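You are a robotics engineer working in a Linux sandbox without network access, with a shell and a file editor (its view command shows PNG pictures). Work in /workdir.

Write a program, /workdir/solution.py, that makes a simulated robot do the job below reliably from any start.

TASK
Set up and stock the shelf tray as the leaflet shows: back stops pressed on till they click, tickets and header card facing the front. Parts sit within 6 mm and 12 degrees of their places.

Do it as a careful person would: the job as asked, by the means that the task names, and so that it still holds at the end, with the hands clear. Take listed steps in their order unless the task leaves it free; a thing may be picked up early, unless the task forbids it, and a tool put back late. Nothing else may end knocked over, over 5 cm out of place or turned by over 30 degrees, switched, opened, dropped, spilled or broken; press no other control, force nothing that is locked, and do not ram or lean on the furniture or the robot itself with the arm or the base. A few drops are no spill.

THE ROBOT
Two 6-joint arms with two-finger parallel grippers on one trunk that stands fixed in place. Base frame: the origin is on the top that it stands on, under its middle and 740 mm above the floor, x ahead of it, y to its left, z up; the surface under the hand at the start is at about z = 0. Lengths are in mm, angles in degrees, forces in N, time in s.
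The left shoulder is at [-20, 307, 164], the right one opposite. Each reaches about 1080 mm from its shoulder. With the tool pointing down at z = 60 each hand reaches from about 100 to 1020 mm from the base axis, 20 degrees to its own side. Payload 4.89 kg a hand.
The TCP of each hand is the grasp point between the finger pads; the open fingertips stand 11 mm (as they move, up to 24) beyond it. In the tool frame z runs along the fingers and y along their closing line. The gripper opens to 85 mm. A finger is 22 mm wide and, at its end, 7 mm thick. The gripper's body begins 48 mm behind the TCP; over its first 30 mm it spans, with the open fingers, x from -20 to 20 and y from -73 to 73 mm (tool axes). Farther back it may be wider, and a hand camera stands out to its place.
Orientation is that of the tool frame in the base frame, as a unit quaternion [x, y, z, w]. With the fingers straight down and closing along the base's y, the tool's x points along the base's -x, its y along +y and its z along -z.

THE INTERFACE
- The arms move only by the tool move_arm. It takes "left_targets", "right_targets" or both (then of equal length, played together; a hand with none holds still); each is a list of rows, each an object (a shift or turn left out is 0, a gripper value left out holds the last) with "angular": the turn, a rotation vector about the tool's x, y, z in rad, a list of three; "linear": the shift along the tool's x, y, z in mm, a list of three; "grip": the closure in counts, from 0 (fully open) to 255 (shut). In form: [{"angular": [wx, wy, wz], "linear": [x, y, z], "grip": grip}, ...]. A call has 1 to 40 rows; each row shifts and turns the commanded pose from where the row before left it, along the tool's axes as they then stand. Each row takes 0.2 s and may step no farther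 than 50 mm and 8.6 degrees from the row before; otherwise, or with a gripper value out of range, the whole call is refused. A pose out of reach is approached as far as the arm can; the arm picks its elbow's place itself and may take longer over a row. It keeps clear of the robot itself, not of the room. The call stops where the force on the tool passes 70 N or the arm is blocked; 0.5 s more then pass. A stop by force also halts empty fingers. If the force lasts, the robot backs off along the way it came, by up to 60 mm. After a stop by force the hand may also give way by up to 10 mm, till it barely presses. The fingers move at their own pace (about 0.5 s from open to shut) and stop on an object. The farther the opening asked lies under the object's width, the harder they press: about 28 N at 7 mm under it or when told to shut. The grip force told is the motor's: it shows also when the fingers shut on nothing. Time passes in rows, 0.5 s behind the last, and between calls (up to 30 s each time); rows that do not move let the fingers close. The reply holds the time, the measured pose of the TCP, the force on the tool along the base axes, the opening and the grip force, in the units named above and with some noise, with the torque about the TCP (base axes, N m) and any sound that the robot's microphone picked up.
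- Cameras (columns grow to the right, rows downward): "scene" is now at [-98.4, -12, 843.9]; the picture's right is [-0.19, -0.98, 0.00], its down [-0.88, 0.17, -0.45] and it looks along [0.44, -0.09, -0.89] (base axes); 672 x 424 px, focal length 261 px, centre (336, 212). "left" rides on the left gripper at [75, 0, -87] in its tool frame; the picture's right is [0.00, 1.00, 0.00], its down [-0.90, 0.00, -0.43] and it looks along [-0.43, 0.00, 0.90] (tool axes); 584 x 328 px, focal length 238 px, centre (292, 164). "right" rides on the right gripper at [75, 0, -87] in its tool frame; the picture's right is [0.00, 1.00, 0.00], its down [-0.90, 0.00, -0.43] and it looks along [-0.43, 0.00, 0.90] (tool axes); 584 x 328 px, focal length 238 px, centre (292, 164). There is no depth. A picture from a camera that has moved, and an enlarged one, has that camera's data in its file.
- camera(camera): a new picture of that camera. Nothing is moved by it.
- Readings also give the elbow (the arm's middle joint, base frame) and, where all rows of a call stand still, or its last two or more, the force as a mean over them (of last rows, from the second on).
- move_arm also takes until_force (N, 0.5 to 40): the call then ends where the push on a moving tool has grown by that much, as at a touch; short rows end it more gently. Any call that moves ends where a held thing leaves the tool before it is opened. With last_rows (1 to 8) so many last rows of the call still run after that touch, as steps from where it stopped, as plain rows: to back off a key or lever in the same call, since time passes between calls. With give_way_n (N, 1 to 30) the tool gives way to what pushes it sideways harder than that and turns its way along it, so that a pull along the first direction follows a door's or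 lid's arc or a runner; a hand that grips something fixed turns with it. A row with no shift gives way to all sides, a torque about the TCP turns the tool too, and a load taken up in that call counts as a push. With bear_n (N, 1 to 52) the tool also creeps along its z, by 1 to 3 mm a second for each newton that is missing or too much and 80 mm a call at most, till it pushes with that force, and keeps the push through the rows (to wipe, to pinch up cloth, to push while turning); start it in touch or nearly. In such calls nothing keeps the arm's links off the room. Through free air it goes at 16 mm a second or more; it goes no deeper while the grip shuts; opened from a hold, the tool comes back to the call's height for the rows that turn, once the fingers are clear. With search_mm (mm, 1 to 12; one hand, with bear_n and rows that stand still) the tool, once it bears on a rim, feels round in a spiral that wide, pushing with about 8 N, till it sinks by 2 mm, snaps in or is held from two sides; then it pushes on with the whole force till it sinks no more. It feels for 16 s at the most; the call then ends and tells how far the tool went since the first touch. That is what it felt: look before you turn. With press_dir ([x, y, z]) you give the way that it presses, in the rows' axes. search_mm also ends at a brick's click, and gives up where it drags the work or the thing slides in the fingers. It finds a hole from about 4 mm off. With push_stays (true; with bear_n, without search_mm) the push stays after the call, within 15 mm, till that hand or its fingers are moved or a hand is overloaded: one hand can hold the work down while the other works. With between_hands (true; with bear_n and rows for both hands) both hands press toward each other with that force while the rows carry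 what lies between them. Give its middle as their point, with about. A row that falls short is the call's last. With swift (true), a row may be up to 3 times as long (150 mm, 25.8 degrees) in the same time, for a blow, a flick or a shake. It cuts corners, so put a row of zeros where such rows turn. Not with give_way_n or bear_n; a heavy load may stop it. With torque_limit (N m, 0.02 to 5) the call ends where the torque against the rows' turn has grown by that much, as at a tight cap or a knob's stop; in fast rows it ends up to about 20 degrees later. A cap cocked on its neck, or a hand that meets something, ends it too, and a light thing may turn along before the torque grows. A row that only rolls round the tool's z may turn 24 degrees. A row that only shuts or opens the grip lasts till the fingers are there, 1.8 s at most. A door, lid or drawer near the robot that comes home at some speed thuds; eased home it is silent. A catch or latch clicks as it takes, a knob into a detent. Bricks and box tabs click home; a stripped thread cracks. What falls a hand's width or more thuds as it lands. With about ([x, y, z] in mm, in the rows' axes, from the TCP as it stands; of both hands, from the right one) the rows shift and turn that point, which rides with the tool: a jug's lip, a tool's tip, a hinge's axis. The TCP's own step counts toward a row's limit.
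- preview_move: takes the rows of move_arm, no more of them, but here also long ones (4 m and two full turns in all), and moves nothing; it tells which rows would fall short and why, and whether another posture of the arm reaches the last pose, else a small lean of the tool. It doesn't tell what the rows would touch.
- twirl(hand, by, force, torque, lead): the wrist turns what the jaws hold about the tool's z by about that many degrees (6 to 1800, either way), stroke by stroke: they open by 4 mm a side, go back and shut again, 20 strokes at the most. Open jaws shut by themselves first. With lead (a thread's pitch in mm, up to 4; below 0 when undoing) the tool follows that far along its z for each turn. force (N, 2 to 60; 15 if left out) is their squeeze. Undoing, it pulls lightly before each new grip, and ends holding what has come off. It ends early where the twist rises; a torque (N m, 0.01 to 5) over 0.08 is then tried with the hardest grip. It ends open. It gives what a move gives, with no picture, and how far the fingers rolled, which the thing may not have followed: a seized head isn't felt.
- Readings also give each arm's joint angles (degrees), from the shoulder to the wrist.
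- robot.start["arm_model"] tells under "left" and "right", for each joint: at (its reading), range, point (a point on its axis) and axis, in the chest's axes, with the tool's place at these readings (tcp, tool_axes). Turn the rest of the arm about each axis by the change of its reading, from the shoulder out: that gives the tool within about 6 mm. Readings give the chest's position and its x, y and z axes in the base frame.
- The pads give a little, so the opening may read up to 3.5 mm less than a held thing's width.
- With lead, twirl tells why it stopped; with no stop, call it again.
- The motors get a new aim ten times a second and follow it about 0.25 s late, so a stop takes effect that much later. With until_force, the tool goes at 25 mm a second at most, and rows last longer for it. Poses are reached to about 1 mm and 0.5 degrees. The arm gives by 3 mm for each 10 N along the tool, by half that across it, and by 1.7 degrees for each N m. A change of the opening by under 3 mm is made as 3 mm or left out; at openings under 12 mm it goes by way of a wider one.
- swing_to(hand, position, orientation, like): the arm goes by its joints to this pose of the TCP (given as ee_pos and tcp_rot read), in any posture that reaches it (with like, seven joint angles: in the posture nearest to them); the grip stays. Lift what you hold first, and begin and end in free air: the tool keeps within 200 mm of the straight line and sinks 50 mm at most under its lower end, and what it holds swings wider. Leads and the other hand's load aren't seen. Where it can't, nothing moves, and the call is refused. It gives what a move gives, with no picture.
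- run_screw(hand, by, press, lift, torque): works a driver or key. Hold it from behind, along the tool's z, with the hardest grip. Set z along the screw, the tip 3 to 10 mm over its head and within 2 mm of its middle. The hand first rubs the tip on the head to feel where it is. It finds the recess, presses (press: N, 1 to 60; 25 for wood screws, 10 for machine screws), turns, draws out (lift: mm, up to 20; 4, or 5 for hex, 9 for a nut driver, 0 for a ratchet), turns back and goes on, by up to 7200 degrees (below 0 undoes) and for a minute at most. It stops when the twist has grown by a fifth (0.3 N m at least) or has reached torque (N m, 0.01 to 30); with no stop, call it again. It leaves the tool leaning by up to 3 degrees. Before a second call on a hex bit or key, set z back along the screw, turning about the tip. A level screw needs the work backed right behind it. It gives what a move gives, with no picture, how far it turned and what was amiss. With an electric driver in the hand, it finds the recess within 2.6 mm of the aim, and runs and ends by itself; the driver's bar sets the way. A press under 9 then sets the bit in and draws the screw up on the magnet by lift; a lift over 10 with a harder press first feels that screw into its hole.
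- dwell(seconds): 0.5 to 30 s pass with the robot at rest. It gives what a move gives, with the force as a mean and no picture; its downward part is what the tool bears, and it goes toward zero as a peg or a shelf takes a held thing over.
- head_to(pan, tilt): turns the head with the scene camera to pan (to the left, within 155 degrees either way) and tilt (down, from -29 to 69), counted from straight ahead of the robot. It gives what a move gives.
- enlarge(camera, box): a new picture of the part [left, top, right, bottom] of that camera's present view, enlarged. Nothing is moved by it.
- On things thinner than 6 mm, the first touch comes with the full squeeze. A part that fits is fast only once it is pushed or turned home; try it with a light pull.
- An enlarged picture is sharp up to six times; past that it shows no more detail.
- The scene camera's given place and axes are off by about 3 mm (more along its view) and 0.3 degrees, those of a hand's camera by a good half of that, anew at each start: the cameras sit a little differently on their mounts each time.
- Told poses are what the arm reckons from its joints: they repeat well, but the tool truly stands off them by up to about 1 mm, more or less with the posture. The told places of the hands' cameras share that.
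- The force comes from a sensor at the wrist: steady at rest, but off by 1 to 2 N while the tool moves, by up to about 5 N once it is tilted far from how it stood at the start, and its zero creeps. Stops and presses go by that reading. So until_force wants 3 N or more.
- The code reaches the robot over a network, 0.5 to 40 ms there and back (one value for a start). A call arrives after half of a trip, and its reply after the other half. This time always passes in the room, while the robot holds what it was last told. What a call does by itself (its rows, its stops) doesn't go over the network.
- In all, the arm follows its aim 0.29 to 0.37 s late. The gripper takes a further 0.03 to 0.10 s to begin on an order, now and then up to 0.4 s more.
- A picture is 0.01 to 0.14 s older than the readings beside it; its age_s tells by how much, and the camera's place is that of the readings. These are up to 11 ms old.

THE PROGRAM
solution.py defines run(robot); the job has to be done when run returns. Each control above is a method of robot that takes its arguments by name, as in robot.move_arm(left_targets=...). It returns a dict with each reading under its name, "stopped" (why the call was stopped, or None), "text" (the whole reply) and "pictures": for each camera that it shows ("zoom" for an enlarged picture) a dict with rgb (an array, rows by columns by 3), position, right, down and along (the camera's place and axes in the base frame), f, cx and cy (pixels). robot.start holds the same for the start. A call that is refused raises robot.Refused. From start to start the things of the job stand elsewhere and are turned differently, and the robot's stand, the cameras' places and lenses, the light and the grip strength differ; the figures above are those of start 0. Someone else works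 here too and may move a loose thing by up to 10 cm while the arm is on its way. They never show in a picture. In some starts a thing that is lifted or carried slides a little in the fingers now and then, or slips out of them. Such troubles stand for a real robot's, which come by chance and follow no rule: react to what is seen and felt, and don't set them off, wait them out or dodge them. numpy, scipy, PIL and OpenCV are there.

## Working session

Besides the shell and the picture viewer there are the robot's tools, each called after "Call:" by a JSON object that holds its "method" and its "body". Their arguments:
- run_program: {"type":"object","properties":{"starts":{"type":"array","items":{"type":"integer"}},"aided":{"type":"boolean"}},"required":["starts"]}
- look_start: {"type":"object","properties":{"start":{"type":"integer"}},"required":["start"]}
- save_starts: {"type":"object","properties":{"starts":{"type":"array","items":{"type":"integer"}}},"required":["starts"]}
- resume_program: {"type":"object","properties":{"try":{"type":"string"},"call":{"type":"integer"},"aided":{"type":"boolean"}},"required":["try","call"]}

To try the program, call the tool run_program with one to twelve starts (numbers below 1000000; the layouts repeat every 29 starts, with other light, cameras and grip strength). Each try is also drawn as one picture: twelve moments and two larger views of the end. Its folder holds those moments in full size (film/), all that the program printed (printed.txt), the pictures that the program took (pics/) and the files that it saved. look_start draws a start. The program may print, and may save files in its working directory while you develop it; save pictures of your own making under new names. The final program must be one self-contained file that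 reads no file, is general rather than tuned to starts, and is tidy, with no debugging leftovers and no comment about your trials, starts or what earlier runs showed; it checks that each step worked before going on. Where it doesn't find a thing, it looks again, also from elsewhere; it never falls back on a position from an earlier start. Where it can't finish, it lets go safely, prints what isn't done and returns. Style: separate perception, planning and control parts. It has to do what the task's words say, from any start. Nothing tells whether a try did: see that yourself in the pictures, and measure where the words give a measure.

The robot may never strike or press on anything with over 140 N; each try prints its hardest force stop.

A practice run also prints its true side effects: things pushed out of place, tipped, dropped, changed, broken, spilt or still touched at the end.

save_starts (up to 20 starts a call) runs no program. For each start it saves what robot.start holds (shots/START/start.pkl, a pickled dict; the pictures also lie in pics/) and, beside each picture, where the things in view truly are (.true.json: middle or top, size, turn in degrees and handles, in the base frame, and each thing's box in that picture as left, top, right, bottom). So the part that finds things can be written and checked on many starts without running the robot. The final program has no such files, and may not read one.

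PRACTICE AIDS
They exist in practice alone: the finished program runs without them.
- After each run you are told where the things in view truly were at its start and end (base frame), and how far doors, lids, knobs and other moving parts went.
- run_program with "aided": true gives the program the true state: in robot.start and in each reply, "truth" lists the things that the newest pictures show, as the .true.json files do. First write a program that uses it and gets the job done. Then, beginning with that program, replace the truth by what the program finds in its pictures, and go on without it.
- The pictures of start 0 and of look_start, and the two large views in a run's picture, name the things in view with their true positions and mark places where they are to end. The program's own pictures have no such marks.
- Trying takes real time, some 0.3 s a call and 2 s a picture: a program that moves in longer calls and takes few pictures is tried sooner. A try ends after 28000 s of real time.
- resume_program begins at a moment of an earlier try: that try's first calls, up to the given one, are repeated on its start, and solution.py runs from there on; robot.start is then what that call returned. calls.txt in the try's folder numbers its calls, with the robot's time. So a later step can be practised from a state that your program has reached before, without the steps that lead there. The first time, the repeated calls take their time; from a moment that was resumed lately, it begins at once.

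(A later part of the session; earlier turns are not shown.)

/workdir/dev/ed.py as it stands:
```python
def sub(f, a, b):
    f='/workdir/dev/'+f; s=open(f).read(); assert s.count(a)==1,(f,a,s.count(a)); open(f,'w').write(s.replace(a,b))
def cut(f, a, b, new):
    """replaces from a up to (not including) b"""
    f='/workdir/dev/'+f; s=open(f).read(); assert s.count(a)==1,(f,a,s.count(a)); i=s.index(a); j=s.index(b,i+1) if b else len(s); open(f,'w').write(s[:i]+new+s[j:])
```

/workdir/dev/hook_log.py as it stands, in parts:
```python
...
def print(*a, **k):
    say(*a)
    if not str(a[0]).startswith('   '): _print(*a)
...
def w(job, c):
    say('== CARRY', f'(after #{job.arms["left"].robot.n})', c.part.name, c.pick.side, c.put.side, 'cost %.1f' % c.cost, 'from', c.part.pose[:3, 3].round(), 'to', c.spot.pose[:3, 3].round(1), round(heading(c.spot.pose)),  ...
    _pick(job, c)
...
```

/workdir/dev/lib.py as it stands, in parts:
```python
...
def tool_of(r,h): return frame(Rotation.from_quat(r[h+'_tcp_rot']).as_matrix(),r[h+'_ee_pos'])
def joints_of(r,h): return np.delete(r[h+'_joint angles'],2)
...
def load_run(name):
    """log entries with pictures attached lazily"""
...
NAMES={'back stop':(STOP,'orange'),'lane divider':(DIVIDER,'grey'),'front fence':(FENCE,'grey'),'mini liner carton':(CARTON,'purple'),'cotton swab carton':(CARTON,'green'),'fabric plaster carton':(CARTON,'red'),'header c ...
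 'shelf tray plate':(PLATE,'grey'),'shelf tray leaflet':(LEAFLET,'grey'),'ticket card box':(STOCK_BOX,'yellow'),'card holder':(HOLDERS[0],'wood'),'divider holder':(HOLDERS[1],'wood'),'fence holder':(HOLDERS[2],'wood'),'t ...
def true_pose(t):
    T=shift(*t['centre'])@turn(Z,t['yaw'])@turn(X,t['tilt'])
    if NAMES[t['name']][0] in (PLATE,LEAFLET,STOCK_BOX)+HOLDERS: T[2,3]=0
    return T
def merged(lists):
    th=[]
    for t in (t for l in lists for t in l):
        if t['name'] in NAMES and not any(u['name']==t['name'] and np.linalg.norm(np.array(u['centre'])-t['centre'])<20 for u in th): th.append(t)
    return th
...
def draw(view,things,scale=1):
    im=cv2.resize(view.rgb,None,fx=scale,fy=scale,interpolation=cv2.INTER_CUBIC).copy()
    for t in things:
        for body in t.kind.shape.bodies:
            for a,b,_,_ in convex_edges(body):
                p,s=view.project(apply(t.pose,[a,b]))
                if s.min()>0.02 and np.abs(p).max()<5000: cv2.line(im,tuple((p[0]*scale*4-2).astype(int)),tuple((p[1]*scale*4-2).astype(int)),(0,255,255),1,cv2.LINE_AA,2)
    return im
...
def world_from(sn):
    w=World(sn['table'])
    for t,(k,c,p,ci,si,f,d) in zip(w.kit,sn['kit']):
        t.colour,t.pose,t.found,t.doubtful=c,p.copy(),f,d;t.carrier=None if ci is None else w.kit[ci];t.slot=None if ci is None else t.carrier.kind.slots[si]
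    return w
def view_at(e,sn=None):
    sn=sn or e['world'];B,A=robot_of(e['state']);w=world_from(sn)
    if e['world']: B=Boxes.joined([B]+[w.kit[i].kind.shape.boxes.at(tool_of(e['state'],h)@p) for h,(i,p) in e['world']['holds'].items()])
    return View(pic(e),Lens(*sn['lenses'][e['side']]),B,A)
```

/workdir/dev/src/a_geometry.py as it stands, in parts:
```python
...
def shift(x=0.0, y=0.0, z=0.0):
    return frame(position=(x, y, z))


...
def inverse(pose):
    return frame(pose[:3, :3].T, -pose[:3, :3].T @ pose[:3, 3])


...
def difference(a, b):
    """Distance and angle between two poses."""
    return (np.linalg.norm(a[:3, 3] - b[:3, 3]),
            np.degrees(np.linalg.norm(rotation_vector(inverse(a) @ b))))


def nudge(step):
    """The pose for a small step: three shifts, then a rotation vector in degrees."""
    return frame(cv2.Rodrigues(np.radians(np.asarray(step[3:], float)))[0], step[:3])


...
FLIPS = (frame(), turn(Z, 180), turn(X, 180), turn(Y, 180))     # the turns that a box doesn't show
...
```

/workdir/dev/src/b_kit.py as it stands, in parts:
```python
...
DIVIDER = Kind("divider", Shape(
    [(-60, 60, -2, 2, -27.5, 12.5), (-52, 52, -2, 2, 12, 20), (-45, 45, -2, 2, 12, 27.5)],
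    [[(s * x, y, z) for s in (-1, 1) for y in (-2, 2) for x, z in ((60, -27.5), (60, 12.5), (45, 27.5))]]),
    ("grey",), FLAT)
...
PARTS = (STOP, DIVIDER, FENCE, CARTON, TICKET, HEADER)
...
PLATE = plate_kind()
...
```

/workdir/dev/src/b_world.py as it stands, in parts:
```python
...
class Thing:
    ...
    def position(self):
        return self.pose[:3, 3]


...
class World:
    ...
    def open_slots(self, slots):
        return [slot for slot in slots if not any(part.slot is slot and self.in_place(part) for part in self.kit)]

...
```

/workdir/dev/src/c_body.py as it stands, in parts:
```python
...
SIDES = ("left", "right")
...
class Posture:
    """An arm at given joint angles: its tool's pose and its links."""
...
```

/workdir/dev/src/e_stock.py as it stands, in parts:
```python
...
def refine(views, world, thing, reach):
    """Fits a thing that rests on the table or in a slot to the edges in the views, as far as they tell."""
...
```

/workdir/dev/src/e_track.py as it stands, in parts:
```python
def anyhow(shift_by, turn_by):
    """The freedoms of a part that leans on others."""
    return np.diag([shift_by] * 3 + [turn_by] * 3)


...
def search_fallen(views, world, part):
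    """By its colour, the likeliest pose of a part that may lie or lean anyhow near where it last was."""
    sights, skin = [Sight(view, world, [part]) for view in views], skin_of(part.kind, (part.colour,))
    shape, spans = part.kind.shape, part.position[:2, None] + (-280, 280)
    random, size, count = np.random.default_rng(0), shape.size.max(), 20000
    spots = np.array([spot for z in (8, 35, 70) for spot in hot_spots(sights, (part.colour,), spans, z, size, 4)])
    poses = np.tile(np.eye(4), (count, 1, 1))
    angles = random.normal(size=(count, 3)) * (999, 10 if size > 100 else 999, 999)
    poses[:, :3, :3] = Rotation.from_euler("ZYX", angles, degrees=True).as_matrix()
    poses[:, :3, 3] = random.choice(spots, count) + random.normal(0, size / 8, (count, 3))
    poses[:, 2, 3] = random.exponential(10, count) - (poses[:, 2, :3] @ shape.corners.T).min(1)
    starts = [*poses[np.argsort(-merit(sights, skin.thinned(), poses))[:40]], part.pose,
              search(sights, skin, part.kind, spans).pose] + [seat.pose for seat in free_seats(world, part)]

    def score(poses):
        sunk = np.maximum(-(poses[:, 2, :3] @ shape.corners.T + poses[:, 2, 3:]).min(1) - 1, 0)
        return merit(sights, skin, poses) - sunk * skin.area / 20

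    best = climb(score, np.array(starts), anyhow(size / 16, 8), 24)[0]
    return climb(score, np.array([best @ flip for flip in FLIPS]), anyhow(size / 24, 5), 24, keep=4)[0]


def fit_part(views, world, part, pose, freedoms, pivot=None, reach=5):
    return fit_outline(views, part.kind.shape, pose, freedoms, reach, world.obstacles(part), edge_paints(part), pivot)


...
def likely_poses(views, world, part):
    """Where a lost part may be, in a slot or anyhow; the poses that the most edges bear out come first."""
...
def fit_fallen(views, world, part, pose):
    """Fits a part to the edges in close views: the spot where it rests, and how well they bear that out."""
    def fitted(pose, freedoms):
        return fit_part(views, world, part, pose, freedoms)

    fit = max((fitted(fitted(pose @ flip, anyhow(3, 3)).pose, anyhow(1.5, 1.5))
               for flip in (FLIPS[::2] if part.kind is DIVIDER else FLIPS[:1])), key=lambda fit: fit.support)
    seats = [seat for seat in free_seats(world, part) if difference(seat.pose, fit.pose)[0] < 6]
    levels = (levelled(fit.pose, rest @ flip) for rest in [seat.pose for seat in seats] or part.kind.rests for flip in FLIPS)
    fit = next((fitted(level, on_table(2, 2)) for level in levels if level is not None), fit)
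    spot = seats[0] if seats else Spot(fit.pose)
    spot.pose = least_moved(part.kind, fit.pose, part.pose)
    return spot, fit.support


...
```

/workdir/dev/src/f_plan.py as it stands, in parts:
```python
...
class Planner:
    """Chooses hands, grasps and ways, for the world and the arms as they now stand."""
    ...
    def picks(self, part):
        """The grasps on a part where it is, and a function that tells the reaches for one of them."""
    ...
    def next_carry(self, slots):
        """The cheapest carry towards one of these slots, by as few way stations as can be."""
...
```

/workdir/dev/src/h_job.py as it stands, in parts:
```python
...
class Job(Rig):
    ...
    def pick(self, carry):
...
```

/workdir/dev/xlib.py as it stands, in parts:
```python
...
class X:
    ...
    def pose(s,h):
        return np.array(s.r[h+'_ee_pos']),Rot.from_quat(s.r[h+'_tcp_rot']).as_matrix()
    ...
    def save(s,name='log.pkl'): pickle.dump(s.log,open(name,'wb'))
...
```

```bash
cd /workdir/dev; cat src/e_fit.py src/e_stock.py
```

```text
class EdgeScan:
    """Looks across the visible edges of a shape in one view for edges in the picture."""

    def __init__(self, view, shape, pose, reach, others, member=None):
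        line, spin = shape.outline, pose[:3, :3].T
        points = apply(pose, line.points)
        sight = unit(view.eye - points)
        facing = [(n @ spin * sight).sum(1) > 0.02 for n in (line.one, line.other)]
        pixels, _ = view.project(points)
        keep = np.nonzero((facing[0] | facing[1]) & view.covers(pixels))[0]
        solid = Boxes.joined([shape.boxes.grown(-0.25).at(pose), view.blockers, others])
        keep = keep[~(solid.hide(points[keep], view.eye) | view.arms.hide(points[keep], view.eye))]
        self.view, self.count = view, len(keep)
        self.local, self.points = line.points[keep], points[keep]
        if not self.count:
            return
        self.pixels, self.scale = view.project(self.points)
        along = unit(view.project(self.points + line.tangents[keep] @ spin)[0] - self.pixels)
        outward = view.project(self.points + (line.one + line.other)[keep] @ spin)[0] - self.pixels
        across = along[:, ::-1] * (1, -1)
        self.across = across * np.where((across * outward).sum(1) < 0, -1, 1)[:, None]
        self.step = 0.5 * np.median(self.scale)
        half = int(np.ceil(reach / self.step)) + 4
        self.offsets = np.arange(-half, half + 1) * self.step
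        spots = self.pixels[:, None] + self.across[:, None] * (self.offsets / self.scale[:, None])[..., None]
        tones = sum(sample(view.tones, spots + k * along[:, None]) for k in (-1.5, 0, 1.5)) / 3
        slope = np.linalg.norm(np.gradient(tones, axis=1), axis=2) * 2
        before, after = np.roll(slope, 1, 1), np.roll(slope, -1, 1)
        self.strength = slope ** 2 / (slope ** 2 + 0.035 ** 2) * ((slope >= before) & (slope > after))
        self.strength[:, [0, -1]] = 0
        self.peaks = self.offsets + self.step * np.clip(
            0.5 * (before - after) / (before - 2 * slope + after - 1e-9), -0.5, 0.5)
        if member is not None:
            fits = sample(member, spots)
            inner, outer = np.roll(fits, 4, 1), np.roll(fits, -4, 1)
            crease = (facing[0] & facing[1])[keep, None]
            self.strength *= inner * np.where(crease, 0.6 * outer, 1 - 0.6 * outer)

    def motion(self, points):
        """How far across the edges (mm) the scan's points have gone if they now lie there."""
        return ((self.view.project(points)[0] - self.pixels) * self.across).sum(1) * self.scale

    def response(self, blur):
        """Nearness to an edge of the picture, at each offset."""
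        spread = max(blur, 2 * self.step) / self.step
        taps = np.arange(-int(2 * spread) - 1, int(2 * spread) + 2)
        shape = np.exp(-0.5 * (taps / spread) ** 2)
        return np.max([w * np.roll(self.strength, k, 1) for k, w in zip(taps, shape)], 0)

    def nearest(self, expected, width):
        """Offset and weight of the likeliest edge near the expected offsets."""
        width = max(width, 2 * self.step)
        weights = self.strength * np.exp(-0.5 * ((self.peaks - expected[:, None]) / width) ** 2)
        rows, best = np.arange(self.count), weights.argmax(1)
        return self.peaks[rows, best], weights[rows, best]


@dataclass
class Fit:
    pose: np.ndarray
    support: float = 0.0        # share of the visible outline that lies on an edge
    count: int = 0
    doubt: np.ndarray = None    # rough error along each free direction
    scans: list = ()


def fit_outline(views, shape, pose, freedoms, reach, others=None, colour=None, pivot=None):
    """Moves a shape till its edges lie on the pictures' edges.

    freedoms are steps (see nudge) in the pivot's frame; the search covers plus and minus
    each of them, and reach is the farthest that this moves an edge.
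    """
    others = Boxes.spanning() if others is None else others
    pivot = frame(position=pose[:3, 3]) if pivot is None else pivot
    freedoms = np.array(freedoms, float)
    amounts = np.zeros(len(freedoms))

    def moved(amounts):
        return pivot @ nudge(amounts @ freedoms) @ inverse(pivot) @ pose

    def scan(reach):
        scans = [EdgeScan(v, shape, moved(amounts), reach, others, colour and v.member(colour)) for v in views]
        scans = [s for s in scans if s.count]
        return scans, [np.column_stack([s.motion(apply(moved(amounts + 0.01 * e), s.local)) / 0.01
                                        for e in np.eye(len(freedoms))]) for s in scans]

    scans, slopes = scan(reach)
    if sum(s.count for s in scans) < 8:
        return Fit(pose, doubt=np.full(len(freedoms), 99.0))
    levers = np.percentile(np.abs(np.concatenate(slopes)), 90, axis=0)
    pace = max(0.45, reach / 11, 2 * min(s.step for s in scans))
    most = {3: 12, 4: 4}.get(len(freedoms), 1)
    grid = np.array(list(itertools.product(
        *[np.linspace(-1, 1, 2 * int(np.clip(np.ceil(lever / pace), 1, most)) + 1) for lever in levers])))
    pace = max(pace, levers.max() / most / 2)
    scores = np.zeros(len(grid))
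    for s, slope in zip(scans, slopes):
        rows = np.arange(0, s.count, 1 + s.count // 500)
        columns = np.rint(grid @ slope[rows].T / s.step).astype(int) + len(s.offsets) // 2
        scores += s.response(0.6 * pace)[rows, np.clip(columns, 0, len(s.offsets) - 1)].mean(1) * s.count
    amounts = grid[np.argmax(scores * (1 - 0.01 * (grid ** 2).sum(1)))]

    scans, slopes = scan(2.5 * pace)
    if sum(s.count for s in scans) < 8:
        return Fit(pose, doubt=np.full(len(freedoms), 99.0))
    slope, more = np.concatenate(slopes), np.zeros(len(freedoms))
    noise = np.concatenate([np.maximum(s.scale, 0.3) for s in scans])
    for width in np.geomspace(pace, 0.3, 6):
        found, weights = np.concatenate([s.nearest(k @ more, width) for s, k in zip(scans, slopes)], 1)
        weighted = slope * (weights / noise ** 2 / 6)[:, None]
        normal = weighted.T @ slope + np.eye(len(freedoms))
        more = np.linalg.solve(normal, weighted.T @ found - amounts)
    doubt = np.sqrt(np.diag(np.linalg.inv(normal))) * np.abs(freedoms).max(1)
    return Fit(moved(amounts + more), weights.mean(), len(weights), doubt, scans)


def on_table(shift_by, turn_by):
    """The freedoms of a thing that rests on the table."""
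    return [(shift_by, 0, 0, 0, 0, 0), (0, shift_by, 0, 0, 0, 0), (0, 0, 0, 0, 0, turn_by)]


def calibrate(views, plate, others):
    """The error of a hand camera's mount and the plate's pose, from views with the hand turned.

    The unknowns: the plate's shift and turn, the mount's error, and how far the arm stands off in each view.
    """
    spreads = np.array([5, 5, 2, 1.8, 1.8, 2.5, 0.15, 0.15, 0.15] + [0.4, 0.4] * len(views))

    def placed(values):
        """Mounts the cameras accordingly; gives the plate's pose for each view, and last its mean pose."""
        for view in views:
            view.pose = view.told @ nudge(values[3:9])
        return [shift(*off) @ plate @ shift(*values[:2]) @ turn(Z, values[2]) for off in [*values[9:].reshape(-1, 2), (0, 0)]]

    def fits(values, reach):
        return [fit_outline([view], PLATE.shape, pose, on_table(reach, reach / 5), 1.3 * reach, others)
                for view, pose in zip(views, placed(values))]

    values = max((np.eye(len(spreads))[5] * depth for depth in (0, -2.5, 2.5, -5, 5)),
                 key=lambda values: sum(fit.support for fit in fits(values, 7)))
    for reach in (7.0, 2.5, 1.5):
        marks = []
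        for i, fit in enumerate(fits(values, reach)):
            if fit.support > 0.3:
                scan = EdgeScan(views[i], PLATE.shape, fit.pose, 2.0, others)
                offsets, weights = scan.nearest(np.zeros(scan.count), 0.5)
                marks.append((i, scan, offsets, np.sqrt(weights / 12) / np.maximum(scan.scale, 0.4)))
        if len(marks) < 3:
            return None

        def misses(values):
            poses = placed(values)
            return np.concatenate([(scan.motion(apply(poses[i], scan.local)) - offsets) * weights
                                   for i, scan, offsets, weights in marks] + [values / spreads])

        values = least_squares(misses, values, x_scale=spreads, max_nfev=10).x
    return values[3:9], placed(values)[-1]


def paints_of(thing):
    return (thing.colour,) if thing.colour else thing.kind.colours


def loaded_skin(world, thing):
    """The skin of a thing together with what sits in it."""
    return Skin.joined([skin_of(one.kind, paints_of(one)).at(inverse(thing.pose) @ one.pose)
                        for one in world.riders(thing) + [thing]])


def edge_paints(thing):
    """The colours that tell a thing's edges from others: the header card is half white, the plate's slots are dark."""
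    return {PLATE: None, HEADER: ("teal", "grey")}.get(thing.kind, (thing.colour,))


def refine(views, world, thing, reach):
    """Fits a thing that rests on the table or in a slot to the edges in the views, as far as they tell."""
    degrees = min(12, np.degrees(2 * reach / thing.kind.shape.size[:2].max()))
    pivot = shift(*thing.position) @ turn(Z, heading(thing.pose))
    fit = fit_outline(views, thing.kind.shape, thing.pose, on_table(reach, degrees), 1.6 * reach,
                      world.obstacles(thing), edge_paints(thing), pivot)
    unsure = (inverse(pivot) @ fit.pose)[:2, 3] * (fit.doubt[:2] > 1.3)
    fit.pose = pivot @ shift(*-unsure) @ inverse(pivot) @ fit.pose
    return fit


def best_views(views, thing, count):
    """The views that show the most of a thing, and the most sharply."""
    points = apply(thing.pose, thing.kind.shape.outline.points[::9])
    return sorted(views, key=lambda view: -view.lens.trust * (
        view.shows(points) / np.maximum(view.project(points)[1], 1)).sum())[:count]


def orient_plate(views, world, pose):
    """The plate's outline is the same either way round, but only one way do its dark slots fit."""
    def brightness(view, fit):
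        rims = apply(fit.pose, [apply(slot.floor, (x, y, slot.rim)) for slot in PLATE.slots if slot.kind is FENCE
                                for x in range(-100, 101, 5) for y in (-4, 4)])
        return sample(view.tones, view.project(rims)[0][None]).mean()

    plates = [Thing(PLATE, "grey", pose @ turn(Z, degrees)) for degrees in (0, 180)]
    views = best_views(views, plates[0], 3)
    ways = [[refine([view], world, plate, 6) for view in views] for plate in plates]
    fits = max(ways, key=lambda fits: sum(fit.support - brightness(view, fit) for view, fit in zip(views, fits)))
    return max(fits, key=lambda fit: fit.support).pose


def tell_colours(sights, parts):
    """Gives like parts their colours, each as often as the others."""
    def agreement(colours):
        return sum(Find.at(sights, skin_of(part.kind, (colour,)), part.pose).share
                   for part, colour in zip(parts, itertools.cycle(colours)))

    for part, colour in zip(parts, itertools.cycle(max(itertools.permutations(parts[0].kind.colours), key=agreement))):
        part.colour = colour


def take_stock(views, world):
    """Finds in the views what is missing of the things that stand on the table."""
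    sights = [Sight(view, world) for view in views]
    for thing in world.missing:
        find = search(sights, loaded_skin(world, thing), thing.kind, world.table)
        if not find.sure:
            continue
        riders, seen_before = world.riders(thing), thing.position.any()
        if seen_before and thing.kind.slots:
            find.pose = min(find.pose, find.pose @ turn(Z, 180), key=lambda pose: difference(pose, thing.pose)[1])
        elif thing.kind is PLATE:
            find.pose = orient_plate(views, world, find.pose)
        world.move(thing, find.pose)
        if riders and not seen_before:
            tell_colours(sights, riders)
        for sight, new in itertools.product(sights, [thing] + riders):
            sight.account_for(new)


def presence(views, world, thing):
    """How the colours in the views agree with a thing's standing where it is thought to."""
    sights = [Sight(view, world, [thing] + world.riders(thing)) for view in views]
    return Find.at(sights, loaded_skin(world, thing), thing.pose)
```

```bash
cd /workdir/dev; cat > fallen.py <<'EOF'
from lib import *
import glob
def cases(runs):
    for d in sorted(sum((glob.glob(f'/workdir/runs/{r}_start*') for r in runs),[])):
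        name=os.path.basename(d)
        if not os.path.exists(d+'/trace.txt') or 'fallen' not in open(d+'/trace.txt').read(): continue
        R=load_run(name); P=R['pics']; i=0
        while i<len(P):
            if 'look_round' in P[i]['tag']:
                j=i
                while j<len(P) and 'look_round' in P[j]['tag']: j+=1
                k=j
                while k<len(P) and 'pin_down' in P[k]['tag'] and k<j+3: k+=1
                if k>j and P[j]['truth']: yield name,P[i:j],P[j:k]
                i=k
            else: i+=1
def setup(rnd,close):
    sn=close[0]['world']; w=world_from(sn); held=[i for i,_ in sn['holds'].values()]
    lost=[t for i,t in enumerate(w.kit) if t.kind in PARTS and not t.found and i not in held]
    part=min(lost,key=lambda t:np.linalg.norm(t.position[:2]-tool_of(close[0]['state'],close[0]['side'])[:2,3]))
    th=merged([e['truth'] for e in close[::-1]])
    others=[t for t in w.things if t.kind is part.kind]
    c=[t for t in th if NAMES[t['name']][0] is part.kind and not any(np.linalg.norm(o.position-t['centre'])<6 for o in others)]
    t=min(c,key=lambda t:np.linalg.norm(part.position[:2]-t['centre'][:2]),default=None)
    return w,part,t,[view_at(e,sn) for e in rnd],[view_at(e,sn) for e in close]
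def err(pose,t):
    return '%.1f/%.0f'%(np.linalg.norm(pose[:3,3]-t['centre']),abs(min(x:=np.degrees(np.arccos(np.clip(pose[2,2],-1,1))),180-x)-min(t['tilt'],180-t['tilt']))) if t else '?'
if __name__=='__main__':
    out=[]
    for name,rnd,close in cases(sys.argv[1].split(',')):
        try: w,part,t,far,near=setup(rnd,close)
        except Exception as x: print(name,'skip',x); continue
        t0=time.time(); pose=likely_poses(far,w,part)[0]; sp,sup=fit_fallen(near,w,part,pose)
        print(name,close[0]['n'],part.name,t and (t['centre'],t['tilt']),'guess',err(pose,t),'fit',err(sp.pose,t),'sup %.2f'%sup,'%.0fs'%(time.time()-t0),flush=True)
        out.append((name,close[0]['n'],pose))
    pickle.dump(out,open('/tmp/fallen_guess.pkl','wb'))
EOF
OMP_NUM_THREADS=1 timeout 560 python3 fallen.py 025,026,027,028,029,030,031,032 2>&1 | cut -c1-150
```

```text
028_start0 skip min() iterable argument is empty
028_start10 169 divider ([178.0, 183.0, 36.0], 0) guess 1.4/0 fit 1.1/0 sup 0.66 1s
028_start10 skip min() iterable argument is empty
028_start10 245 divider ([279.0, 45.0, 53.0], 14) guess 377.6/24 fit 376.4/24 sup 0.01 1s
028_start12 165 divider ([266.0, 119.0, 36.0], 0) guess 0.9/0 fit 1.1/0 sup 0.62 1s
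028_start12 skip min() iterable argument is empty
028_start12 309 purple ticket ([362.0, -451.0, 2.0], 90) guess 1.6/1 fit 0.7/0 sup 0.54 1s
028_start15 176 fence ([474.0, -28.0, 26.0], 0) guess 0.3/0 fit 0.4/0 sup 0.74 1s
028_start15 skip min() iterable argument is empty
028_start15 skip min() iterable argument is empty
028_start15 skip min() iterable argument is empty
028_start15 skip min() iterable argument is empty
028_start15 skip min() iterable argument is empty
028_start15 skip min() iterable argument is empty
028_start15 skip min() iterable argument is empty
028_start15 skip min() iterable argument is empty
028_start15 skip min() iterable argument is empty
028_start15 914 header card ([469.0, -366.0, 89.0], 9) guess 2.4/1 fit 0.9/0 sup 0.16 3s
028_start8 138 divider ([392.0, 324.0, 2.0], 90) guess 2.4/3 fit 2.0/0 sup 0.46 1s
028_start8 skip min() iterable argument is empty
028_start8 310 red carton ([363.0, -26.0, 44.0], 0) guess 0.4/0 fit 0.3/0 sup 0.53 1s
030_start64 232 green carton ([553.0, -207.0, 44.0], 0) guess 1.1/0 fit 0.9/0 sup 0.48 1s
030_start67 skip min() iterable argument is empty
031_start71 121 back stop ([325.0, 694.0, 36.0], 0) guess 1.1/0 fit 0.7/0 sup 0.52 1s
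031_start71 273 purple carton ([366.0, 11.0, 44.0], 0) guess 0.0/0 fit 0.2/0 sup 0.69 1s
031_start77 skip min() iterable argument is empty
031_start78 skip min() iterable argument is empty
031_start78 skip min() iterable argument is empty
031_start78 skip min() iterable argument is empty
031_start78 skip min() iterable argument is empty
031_start78 skip min() iterable argument is empty
031_start78 skip min() iterable argument is empty
031_start78 skip min() iterable argument is empty
032_start10 215 divider ([109.0, 291.0, 19.0], 81) guess 13.6/8 fit 6.1/1 sup 0.29 1s
032_start15 307 purple ticket ([175.0, -245.0, 16.0], 180) guess 0.2/1 fit 0.4/0 sup 0.62 1s
032_start80 273 red carton ([365.0, -67.0, 78.0], 51) guess 1.2/0 fit 1.2/0 sup 0.49 1s
```

```bash
cd /workdir/dev; grep -n "fallen\|Setback\|CARRY" ../runs/031_start78/trace.txt | tail -24 | cut -c1-130; sed -n 1,99p src/b_world.py
```

```text
108:== CARRY (after #95) back stop left left cost 12.3 from [198. 479.  36.] to [415. 560.  36.] -120 None grasp [ 0.  9. 30.] [ 0
121:== CARRY (after #106) back stop left left cost 2.2 from [415. 560.  36.] to [371.3  35.1  47.9] 170 plate grasp [ 0.  0. 32.] 
137:== CARRY (after #120) divider left left cost 3.4 from [409. 384.  35.] to [189.9  74.9  39.5] -100 plate grasp [-14.   0.  28.
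154:== CARRY (after #134) divider left left cost 3.3 from [418. 351.  35.] to [263.5  62.2  39.5] -100 plate grasp [-14.   0.  28.
171:== CARRY (after #148) divider left left cost 3.3 from [429. 318.  35.] to [336.4  49.3  39.5] -100 plate grasp [-14.   0.  28.
188:== CARRY (after #162) divider left left cost 2.1 from [439. 286.  35.] to [409.3  36.2  39.5] -100 plate grasp [-14.   0.  28.
217:== CARRY (after #185) divider right right cost 2.0 from [191.  73.  46.] to [191.2  75.9  39.5] -100 plate grasp [-14.   0.  2
231:   fallen divider 3 [190.5  72.6  45.7] up [0.02 0.1  0.99] head -100 None sup 0.48
232:Setback: the divider wasn't where it had been.
233:== CARRY (after #204) divider left left cost 2.0 from [191.  73.  46.] to [191.4  75.4  39.5] -100 plate grasp [-14.   0.  28.
261:== CARRY (after #227) fence left left cost 1.9 from [521.  90.  26.] to [288.  -13.3  30. ] 170 plate grasp [ 0.  0. 24.] [ 0.
291:== CARRY (after #251) green carton right right cost 2.1 from [ 569. -216.   44.] to [293.2  15.2  56. ] 170 plate grasp [ 0.  
305:== CARRY (after #263) red carton right right cost 2.3 from [  93. -141.   44.] to [366.2   2.1  56. ] -10 plate grasp [ 0.  0.
319:== CARRY (after #275) purple carton right right cost 2.6 from [ 350. -420.   44.] to [220.1  28.   56. ] 170 plate grasp [ 0. 
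355:== CARRY (after #303) purple ticket right right cost 2.8 from [ 278. -286.   24.] to [211.1 -23.4  28. ] -10 plate grasp [ 0. 
374:== CARRY (after #317) green ticket right right cost 2.8 from [ 275. -135.   24.] to [283.9 -36.4  28. ] -10 plate grasp [ 0.  
405:== CARRY (after #340) red ticket right right cost 2.8 from [ 276. -210.   24.] to [356.8 -49.6  28. ] -10 plate grasp [ 0.  0.
447:== CARRY (after #372) header card left left cost 2.0 from [ 408. -215.   73.] to [313.6 130.5  77. ] -10 plate grasp [ 0.  0. 
509:   fallen header card 3 [314.2 129.5  77. ] up [-0.  0.  1.] head -10 plate sup 0.52
534:   fallen header card 3 [314.1 129.4  77. ] up [-0.  0.  1.] head -10 plate sup 0.53
559:   fallen header card 3 [314.4 129.7  77. ] up [-0. -0.  1.] head -10 plate sup 0.52
584:   fallen header card 3 [314.3 129.9  77. ] up [-0. -0.  1.] head -10 plate sup 0.53
609:   fallen header card 3 [314.3 129.7  77. ] up [-0. -0.  1.] head -10 plate sup 0.54
646:   fallen header card 3 [314.  129.8  77. ] up [-0.  0.  1.] head -10 plate sup 0.55


@dataclass(eq=False)
class Thing:
    kind: Kind
    colour: str
    pose: np.ndarray = field(default_factory=frame)
    carrier: "Thing" = None                 # the plate or holder that it sits in
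    slot: Slot = None
    found: bool = False                     # whether its pose is known
    doubtful: bool = False                  # whether it has to be looked at before it goes into the tray
    hold: "Hold" = None                     # while it is in a hand

    @property
    def name(self):
        return f"{self.colour} {self.kind.name}" if len(self.kind.colours) > 1 else self.kind.name

    @property
    def boxes(self):
        return self.kind.shape.boxes.at(self.pose)

    @property
    def position(self):
        return self.pose[:3, 3]


@dataclass
class Spot:
    """Somewhere for a part to rest."""
    pose: np.ndarray
    carrier: Thing = None
    slot: Slot = None


def whole_kit():
    """All that belongs on the table, what is easiest to find first."""
    kit = [Thing(kind, colour) for kind in (LEAFLET, STOCK_BOX, STOCK_BOX, PLATE, HOLDERS[0], CARTON, *HOLDERS[1:],
                                            STOP, STOP, STOP) for colour in kind.colours]
    return kit + [Thing(slot.kind, None, slot.seat, holder, slot, doubtful=slot.kind.has_front)
                  for holder in kit if holder.kind in HOLDERS for slot in holder.kind.slots]


class World:
    """What is known about the things on the table."""

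    def __init__(self, table):
        self.table = table                  # its spans in x and y
        self.kit = whole_kit()
        self.plate = next(thing for thing in self.kit if thing.kind is PLATE)

    @property
    def things(self):
        return [thing for thing in self.kit if thing.found]

    @property
    def missing(self):
        return [thing for thing in self.kit if not (thing.found or thing.carrier or thing.hold)]

    @property
    def loose_parts(self):
        return [thing for thing in self.kit if thing.kind in PARTS and (thing.found or thing.hold) and not self.in_place(thing)]

    def in_place(self, part):
        """Whether a part sits in the tray as the leaflet shows."""
        if part.carrier is not self.plate or part.colour != part.slot.colour or part.doubtful:
            return False
        offsets = [difference(seat, part.pose) for seat in self.seats(part.slot)]
        return any(distance < 4 and degrees < 7 for distance, degrees in offsets)

    def seats(self, slot):
        """The right poses for a part in a slot of the plate."""
        return [self.plate.pose @ slot.seat @ flip for flip in FLIPS[:1 if slot.kind.has_front else 2]]

    def open_slots(self, slots):
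        return [slot for slot in slots if not any(part.slot is slot and self.in_place(part) for part in self.kit)]

    def riders(self, carrier):
        return [thing for thing in self.kit if thing.carrier is carrier]

    def sitting_in(self, slot):
        return next((thing for thing in self.kit if thing.slot is slot), None)

    def move(self, thing, pose):
        for rider in self.riders(thing):
            rider.pose, rider.found = pose @ inverse(thing.pose) @ rider.pose, True
        thing.pose, thing.found = pose, True

    def lose(self, thing):
        for lost in [thing] + self.riders(thing):
            lost.found = False

    def obstacles(self, *without):
        return Boxes.joined([MAST_FOOT] + [thing.boxes for thing in self.things if thing not in without])

    def room(self):
        """The table's top, and the walls that may stand behind it and to its left."""
        (_, far), (_, left) = self.table
        return Boxes.spanning((-2000, 2000, -2000, 2000, -100, 0), (-2000, 2000, left + 35, 2000, 0, 2000),
                              (far - 8, 2000, -2000, 2000, 0, 2000))
```

```bash
cd /workdir/dev; cat > /tmp/t1.py <<'EOF'
import sys; sys.path.insert(0,'/workdir/dev')
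from fallen import *
name,rnd,close=list(c for c in cases(['032']) if c[0]=='032_start10')[0]
w,part,t,far,near=setup(rnd,close)
print(t)
pose=likely_poses(far,w,part)[0]
print(pose.round(2))
rng=np.random.default_rng(0); t0=time.time(); res=[]
for i in range(30):
    st=shift(*pose[:3,3])@nudge(rng.normal(size=6)*(5,5,5,6,6,6))@shift(*-pose[:3,3])@pose@FLIPS[2*(i%2)]
    f=fit_part(near,w,part,st,anyhow(3,3)); f=fit_part(near,w,part,f.pose,anyhow(1.5,1.5))
    res.append((f.support,f.count,err(f.pose,t),f.pose))
res.sort(key=lambda r:-r[0]); print(time.time()-t0)
for r in res[:8]: print('%.2f'%r[0],r[1],r[2])
p2=search_fallen(far+near,w,part); print('again',err(p2,t)); sp,sup=fit_fallen(near,w,part,p2); print(err(sp.pose,t),sup)
p2=search_fallen(near,w,part); print('again near',err(p2,t)); sp,sup=fit_fallen(near,w,part,p2); print(err(sp.pose,t),sup)
part.pose=res[0][3]; print(part.pose.round(2))
Image.fromarray(np.vstack([draw(v,[part],1) for v in near])).save('/tmp/a.png')
vars(part).update(found=True,carrier=None,slot=None)
st=close[-1]['state']; P=Planner(w,{h:Posture(h,joints_of(st,h)) for h in SIDES})
print(P.pans); g,r=P.picks(part); print(len(g),[(x.side) for y in g for x in r(y)])
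t0=time.time();c=P.next_carry(w.open_slots([s for s in PLATE.slots if s.kind is DIVIDER])); print(c and (c.pick.side,c.spot.pose[:3,3]),time.time()-t0)
EOF
OMP_NUM_THREADS=1 python3 /tmp/t1.py
```

```text
{'name': 'lane divider', 'centre': [109.0, 291.0, 19.0], 'size': [120.0, 4.0, 55.0], 'yaw': 74.0, 'tilt': 81, 'foot_top_z': [0.0, 37.0]}
[[-3.5000e-01  2.0000e-02  9.4000e-01  1.0437e+02]
 [-9.4000e-01  0.0000e+00 -3.5000e-01  2.9163e+02]
 [-1.0000e-02 -1.0000e+00  2.0000e-02  6.1800e+00]
 [ 0.0000e+00  0.0000e+00  0.0000e+00  1.0000e+00]]
1.3833122253417969
0.80 358 0.9/0
0.80 350 0.9/0
0.79 357 0.9/0
0.78 347 0.9/0
0.59 346 0.9/0
0.57 357 0.9/0
0.50 341 2.0/0
0.33 342 2.9/6
again 12.2/8
0.9/0 0.7955999445426993
again near 2.7/1
0.9/0 0.7922342344309601
[[-2.7000e-01  1.0000e-01  9.6000e-01  1.0825e+02]
 [-9.4000e-01 -2.4000e-01 -2.4000e-01  2.9101e+02]
 [ 2.0000e-01 -9.7000e-01  1.5000e-01  1.8550e+01]
 [ 0.0000e+00  0.0000e+00  0.0000e+00  1.0000e+00]]
{'left': [np.float64(-169.4), np.float64(169.6)], 'right': [np.float64(-169.0), np.float64(0.0)]}
560 []
None 4.378239393234253
```

View /tmp/a.png

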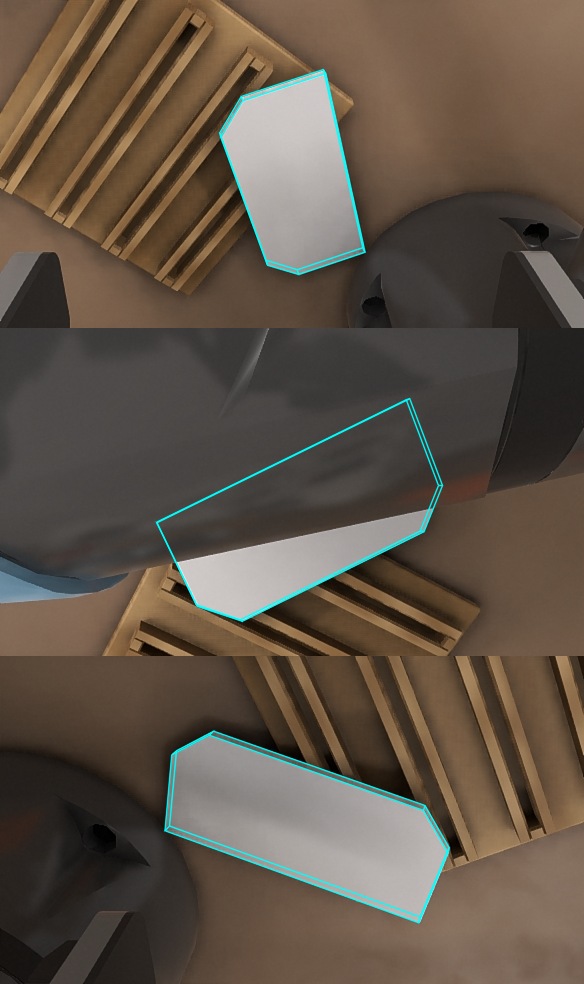

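```bash
cd /workdir/dev; cat > /tmp/e1.py <<'EOF'
import sys; sys.path.insert(0,'/workdir/dev')
from ed import *
sub('src/e_track.py','''    fit = max((fitted(fitted(pose @ flip, anyhow(3, 3)).pose, anyhow(1.5, 1.5))
               for flip in (FLIPS[::2] if part.kind is DIVIDER else FLIPS[:1])), key=lambda fit: fit.support)
''','''    offsets = [np.zeros(6), *np.random.default_rng(0).normal(0, 5.5, (20, 6))]
    starts = [pose @ nudge(offset) @ flip for offset in offsets for flip in (FLIPS[::2] if part.kind is DIVIDER else FLIPS[:1])]
    fit = max((fitted(fitted(start, anyhow(3, 3)).pose, anyhow(1.5, 1.5)) for start in starts),
              key=lambda fit: fit.support * np.sqrt(fit.count))
''')
sub('src/e_track.py','10 if size > 100 else 999','10 if part.kind.is_long else 999')
EOF
python3 /tmp/e1.py; grep -n "is_long" -A2 src/b_kit.py; OMP_NUM_THREADS=1 timeout 560 python3 fallen.py 028,029,030,031,032 2>&1 | grep -v skip | cut -c1-150; for s in 79 8; do n=$(grep -n "CARRY.*header" ../runs/032_start$s/trace.txt | head -1 | cut -d: -f1); tail -n +$n ../runs/032_start$s/trace.txt | grep -v "^#" | cut -c1-150 | head -32; done
```

```text
38:    def is_long(self):
39-        return self.shape.size[0] > 100
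40-
028_start10 169 divider ([178.0, 183.0, 36.0], 0) guess 1.4/0 fit 1.1/0 sup 0.66 3s
028_start10 245 divider ([279.0, 45.0, 53.0], 14) guess 377.6/24 fit 385.5/28 sup 0.02 3s
028_start12 165 divider ([266.0, 119.0, 36.0], 0) guess 0.9/0 fit 1.1/0 sup 0.62 3s
028_start12 309 purple ticket ([362.0, -451.0, 2.0], 90) guess 1.6/1 fit 0.7/0 sup 0.54 2s
028_start15 176 fence ([474.0, -28.0, 26.0], 0) guess 0.3/0 fit 0.4/0 sup 0.74 2s
028_start15 914 header card ([469.0, -366.0, 89.0], 9) guess 2.4/1 fit 14.8/2 sup 0.18 4s
028_start8 138 divider ([392.0, 324.0, 2.0], 90) guess 2.4/3 fit 1.9/0 sup 0.47 3s
028_start8 310 red carton ([363.0, -26.0, 44.0], 0) guess 0.4/0 fit 0.3/0 sup 0.54 2s
030_start64 232 green carton ([553.0, -207.0, 44.0], 0) guess 1.1/0 fit 0.9/0 sup 0.48 2s
031_start71 121 back stop ([325.0, 694.0, 36.0], 0) guess 1.1/0 fit 0.7/0 sup 0.52 2s
031_start71 273 purple carton ([366.0, 11.0, 44.0], 0) guess 0.0/0 fit 0.2/0 sup 0.69 2s
032_start10 215 divider ([109.0, 291.0, 19.0], 81) guess 13.6/8 fit 0.9/0 sup 0.78 3s
032_start15 307 purple ticket ([175.0, -245.0, 16.0], 180) guess 0.2/1 fit 0.4/0 sup 0.62 2s
032_start80 273 red carton ([365.0, -67.0, 78.0], 51) guess 1.2/0 fit 1.1/0 sup 0.49 2s
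== CARRY (after #338) header card left left cost 1.5 from [ 449. -173.   73.] to [412.  199.3  77. ] -90 plate grasp [ 0.  0. 61.] [ 0.  0. -1.] 4.0
   fit measure<measure_round<size_up<pick<carry_out header card holder [ 448.2 -173.2    0. ] -79.89 moved [-0.1 -0.9] -0.2 sup 0.41 181 [0.65 0.43 0.
   fit size_up<pick<carry_out header card [ 448.1 -173.1   73. ] -79.96 moved [0.1 0.2] 0.0 sup 0.85 86 [0.61 0.21 0.19]
   fit measure<size_up<pick<carry_out header card [ 448.8 -172.9   73. ] -79.69 moved [0.1 0.9] 0.3 sup 0.65 232 [0.19 0.16 0.16]
   presence size_up<pick<carry_out header card 1.00/0.13
   fit measure<take_aim<put<carry_out plate [332.  199.3   0. ] -89.25 moved [-0.   4.1] 0.7 sup 0.64 396 [0.22 0.4  0.25]
   short 24.3 [0.3 0.6] [ 0.4 -0.1  0.1]
   short -8.6 [ 0.  -0.5] [-0.1 -0.1 -0.1]
   short 24.4 [0.6 0.2] [-0.2  0.  -0.1]
   short 24.2 [-0.7  1. ] [ 0.2  0.  -0.1]
   short 24.0 [0.1 0.1] [-0.2  0.  -0.1]
   short 24.1 [0.5 0.3] [-0.2  0.  -0.1]
   short 24.1 [0.7 1.1] [ 0.4  0.  -0.1]
   short 24.1 [0.9 0.8] [-0.  -0.1  0.5]
   short 24.1 [0.3 0.5] [-0.  -0.1 -0. ]
   short 24.0 [-0.2  0.3] [-0.  -0.1 -0. ]
   short 24.2 [0.5 0.1] [-0.2  0.  -0. ]
   short -8.9 [ 0.5 -0.5] [-0.  -0.2 -0.3]
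   short 24.1 [-0.2  0.8] [ 0.4  0.  -0.1]
   short 24.4 [0.3 0.1] [-0.1  0.  -0.1]
   short 24.2 [-0.1 -0.2] [-0.1  0.  -0.1]
   short 23.9 [0.4 0.7] [-0.1  0.   0.4]
   short 24.0 [0. 1.] [ 0.2  0.  -0.1]
   short 24.2 [0.3 0.4] [-0.2  0.  -0.1]
   short 0.1 [-0.  -0.8] [-0.2  0.1 -0.1]
   fit measure<read_print<prepare header card [411.7 199.9  77. ] -89.85 moved [ 0.4 -4.3] -0.6 sup 0.60 159 [0.22 0.22 0.23]
   print header card 1 votes 3 head -90 up 1.00
== CARRY (after #409) header card right right cost 1.4 from [412. 200.  77.] to [416.  200.4  77. ] -89 plate grasp [ 0.  0. 61.] [ 0.  0. -1.] 4.0
   fit measure<measure_round<size_up<pick<carry_out plate [327.9 200.    0. ] -90.12 moved [-0.7 -4.1] -0.9 sup 0.72 463 [0.23 0.24 0.18]
   fit measure<measure_round<size_up<pick<carry_out fence holder [481.3 224.    0. ] 83.81 moved [ 0.7 -0.1] 0.1 sup 0.46 251 [0.67 0.33 0.27]
   fit size_up<pick<carry_out header card [411.1 200.   77. ] -89.73 moved [-0.7  3.4] 1.0 sup 0.54 86 [0.83 0.26 0.23]
   fit measure<size_up<pick<carry_out header card [411.3 200.1  77. ] -89.79 moved [-0.8  3.6] 0.9 sup 0.58 238 [0.2  0.17 0.17]
== CARRY (after #356) header card left left cost 1.7 from [ 477. -135.   73.] to [308.8 265.6  77. ] -30 plate grasp [ 0.  0. 61.] [ 0.  0. -1.] 4.0
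   fit measure<measure_round<size_up<pick<carry_out header card holder [ 478.4 -136.5    0. ] -79.37 moved [-0.2 -1. ] -0.2 sup 0.42 181 [0.62 0.41 0.
   fit size_up<pick<carry_out header card [ 478.3 -135.9   73. ] -79.38 moved [0.8 1.8] 0.5 sup 0.90 86 [0.6  0.19 0.19]
   fit measure<size_up<pick<carry_out header card [ 478.5 -135.6   73. ] -79.17 moved [0.6 2.1] 0.7 sup 0.72 232 [0.19 0.14 0.14]
   presence size_up<pick<carry_out header card 1.00/0.13
   fit measure<take_aim<put<carry_out plate [270.1 194.7   0. ] -29.88 moved [2.1 3.3] 0.2 sup 0.67 314 [0.25 0.38 0.27]
   short 23.4 [0.3 0.3] [ 0.2  0.  -0. ]
   short -8.7 [-0.7  0.1] [ 0.1  0.3 -0. ]
   short 23.4 [ 0.2 -0.5] [-0.2  0.  -0. ]
   short 23.3 [0.6 0.5] [ 0.1 -0.  -0. ]
   short 23.3 [-0.2  0.4] [ 0.1 -0.  -0. ]
   short 23.3 [0.1 0.1] [ 0.1 -0.  -0. ]
   short 23.4 [0.3 0.6] [-0.1  0.1 -0. ]
   short 23.4 [-0.   0.5] [-0.1  0.1 -0. ]
   short 23.3 [0.4 0.1] [-0.1  0.1 -0. ]
   short 23.3 [-0.1 -0.1] [-0.1  0.1 -0. ]
   short 23.3 [ 0.6 -0.4] [-0.1  0.1 -0. ]
   short -8.5 [-0.8  0.4] [0.  0.2 0.1]
   short 23.4 [ 1.1 -0.2] [-0.  -0.1  0.1]
   short 23.3 [0.1 0.3] [ 0.4 -0.   0.1]
   short 20.3 [ 0.8 -1.1] [-0.6 -0.4  0.2]
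   short 23.3 [0.9 0.4] [ 0.1 -0.   0.1]
   short 23.3 [-0.2  0.5] [ 0.1 -0.  -0.4]
   short 23.5 [-0.2 -0.1] [ 0.1 -0.   0.1]
   short 20.8 [-0.8 -0.5] [ 0.1 -0.   0.1]
   short -0.5 [0.4 0.5] [-0.4 -0.   0.2]
   fit measure<read_print<prepare header card [314.1 271.3  77. ] -29.75 moved [-0.   4.3] 0.1 sup 0.71 152 [0.21 0.19 0.2 ]
   print header card 1 votes 3 head -30 up 1.00
== CARRY (after #430) header card left left cost 1.4 from [314. 271.  77.] to [312.  267.6  77. ] -30 plate grasp [ 0.  0. 61.] [ 0.  0. -1.] 4.0
   fit measure<measure_round<size_up<pick<carry_out plate [269.6 192.5   0. ] -29.89 moved [ 0.7 -2.1] -0.0 sup 0.72 418 [0.22 0.27 0.19]
   fit size_up<pick<carry_out header card [314.8 271.2  77. ] -29.83 moved [0.  2.5] -0.1 sup 0.64 83 [1.58 0.23 0.21]
   fit measure<size_up<pick<carry_out header card [314.3 271.7  77. ] -29.75 moved [-0.7  2.6] 0.0 sup 0.70 233 [0.19 0.15 0.15]
```

```bash
cd /workdir/dev; cat > /tmp/t2.py <<'EOF'
import sys; sys.path.insert(0,'/workdir/dev')
from lib import *
import glob
n=0
for d in sorted(sum((glob.glob(f'/workdir/runs/{r}_start*') for r in ('030','031','032')),[])):
    name=os.path.basename(d); R=load_run(name)
    for e in R['pics']:
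        if e['tag'].startswith('take<take_aim') and e['truth']:
            w=world_from(e['world']); tp=[t for t in e['truth'] if 'plate' in t['name']]
            if not tp: continue
            part=w.kit[e['world']['holds'][e['side']][0]]
            if np.linalg.norm(part.position[:2]-w.plate.position[:2])>130: continue
            v=view_at(e); T=true_pose(tp[0]); n+=1
            a=refine([v],w,w.plate,1.5); b=refine([v],w,w.plate,5)
            f=lambda p:(inverse(T)@p)[:2,3].round(1)
            if difference(a.pose,b.pose)[0]>1 or difference(a.pose,T)[0]>2.5: print(name,e['n'],part.name,'before',f(w.plate.pose),'narrow',f(a.pose),'%.2f'%a.support,a.count,'wide',f(b.pose),'%.2f'%b.support,b.count)
print(n)
EOF
OMP_NUM_THREADS=1 python3 /tmp/t2.py
```

```text
030_start59 326 purple ticket before [-0.2  0.1] narrow [-0.  -0.1] 0.60 535 wide [-0.  -2.5] 0.61 519
030_start64 211 purple carton before [1.4 4.9] narrow [1.  2.6] 0.60 578 wide [0.9 0.2] 0.72 557
031_start71 239 red carton before [-1.2 -2.1] narrow [-1.2 -2.2] 0.77 660 wide [-1.2 -2.1] 0.76 663
031_start78 158 divider before [ 0.7 -1.6] narrow [ 1.2 -2.2] 0.82 926 wide [ 1.2 -2.2] 0.82 930
031_start78 172 divider before [ 0.7 -1.8] narrow [ 1.2 -2.2] 0.82 861 wide [ 1.2 -2.2] 0.82 865
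031_start78 383 header card before [ 1. -1.] narrow [ 2.3 -2.1] 0.78 353 wide [2.2 1.7] 0.74 405
032_start79 349 header card before [ 0.7 -0. ] narrow [0.1 0.2] 0.68 368 wide [0.7 4. ] 0.64 396
032_start79 420 header card before [ 0.  -0.1] narrow [0.6 0. ] 0.67 374 wide [0.8 3.6] 0.71 384
032_start79 456 header card before [0.7 2.1] narrow [0.3 3.1] 0.74 367 wide [0.7 3.2] 0.74 382
032_start8 367 header card before [-0.2 -0.2] narrow [ 1.7 -0.7] 0.72 357 wide [1.9 3.1] 0.67 314
032_start80 383 header card before [ 0.3 -1.4] narrow [-0.6 -1.1] 0.69 368 wide [-0.5  1.8] 0.66 344
032_start82 346 header card before [-1.4  0.5] narrow [-2.4  1.1] 0.78 372 wide [-2.4  1.2] 0.79 371
306
```

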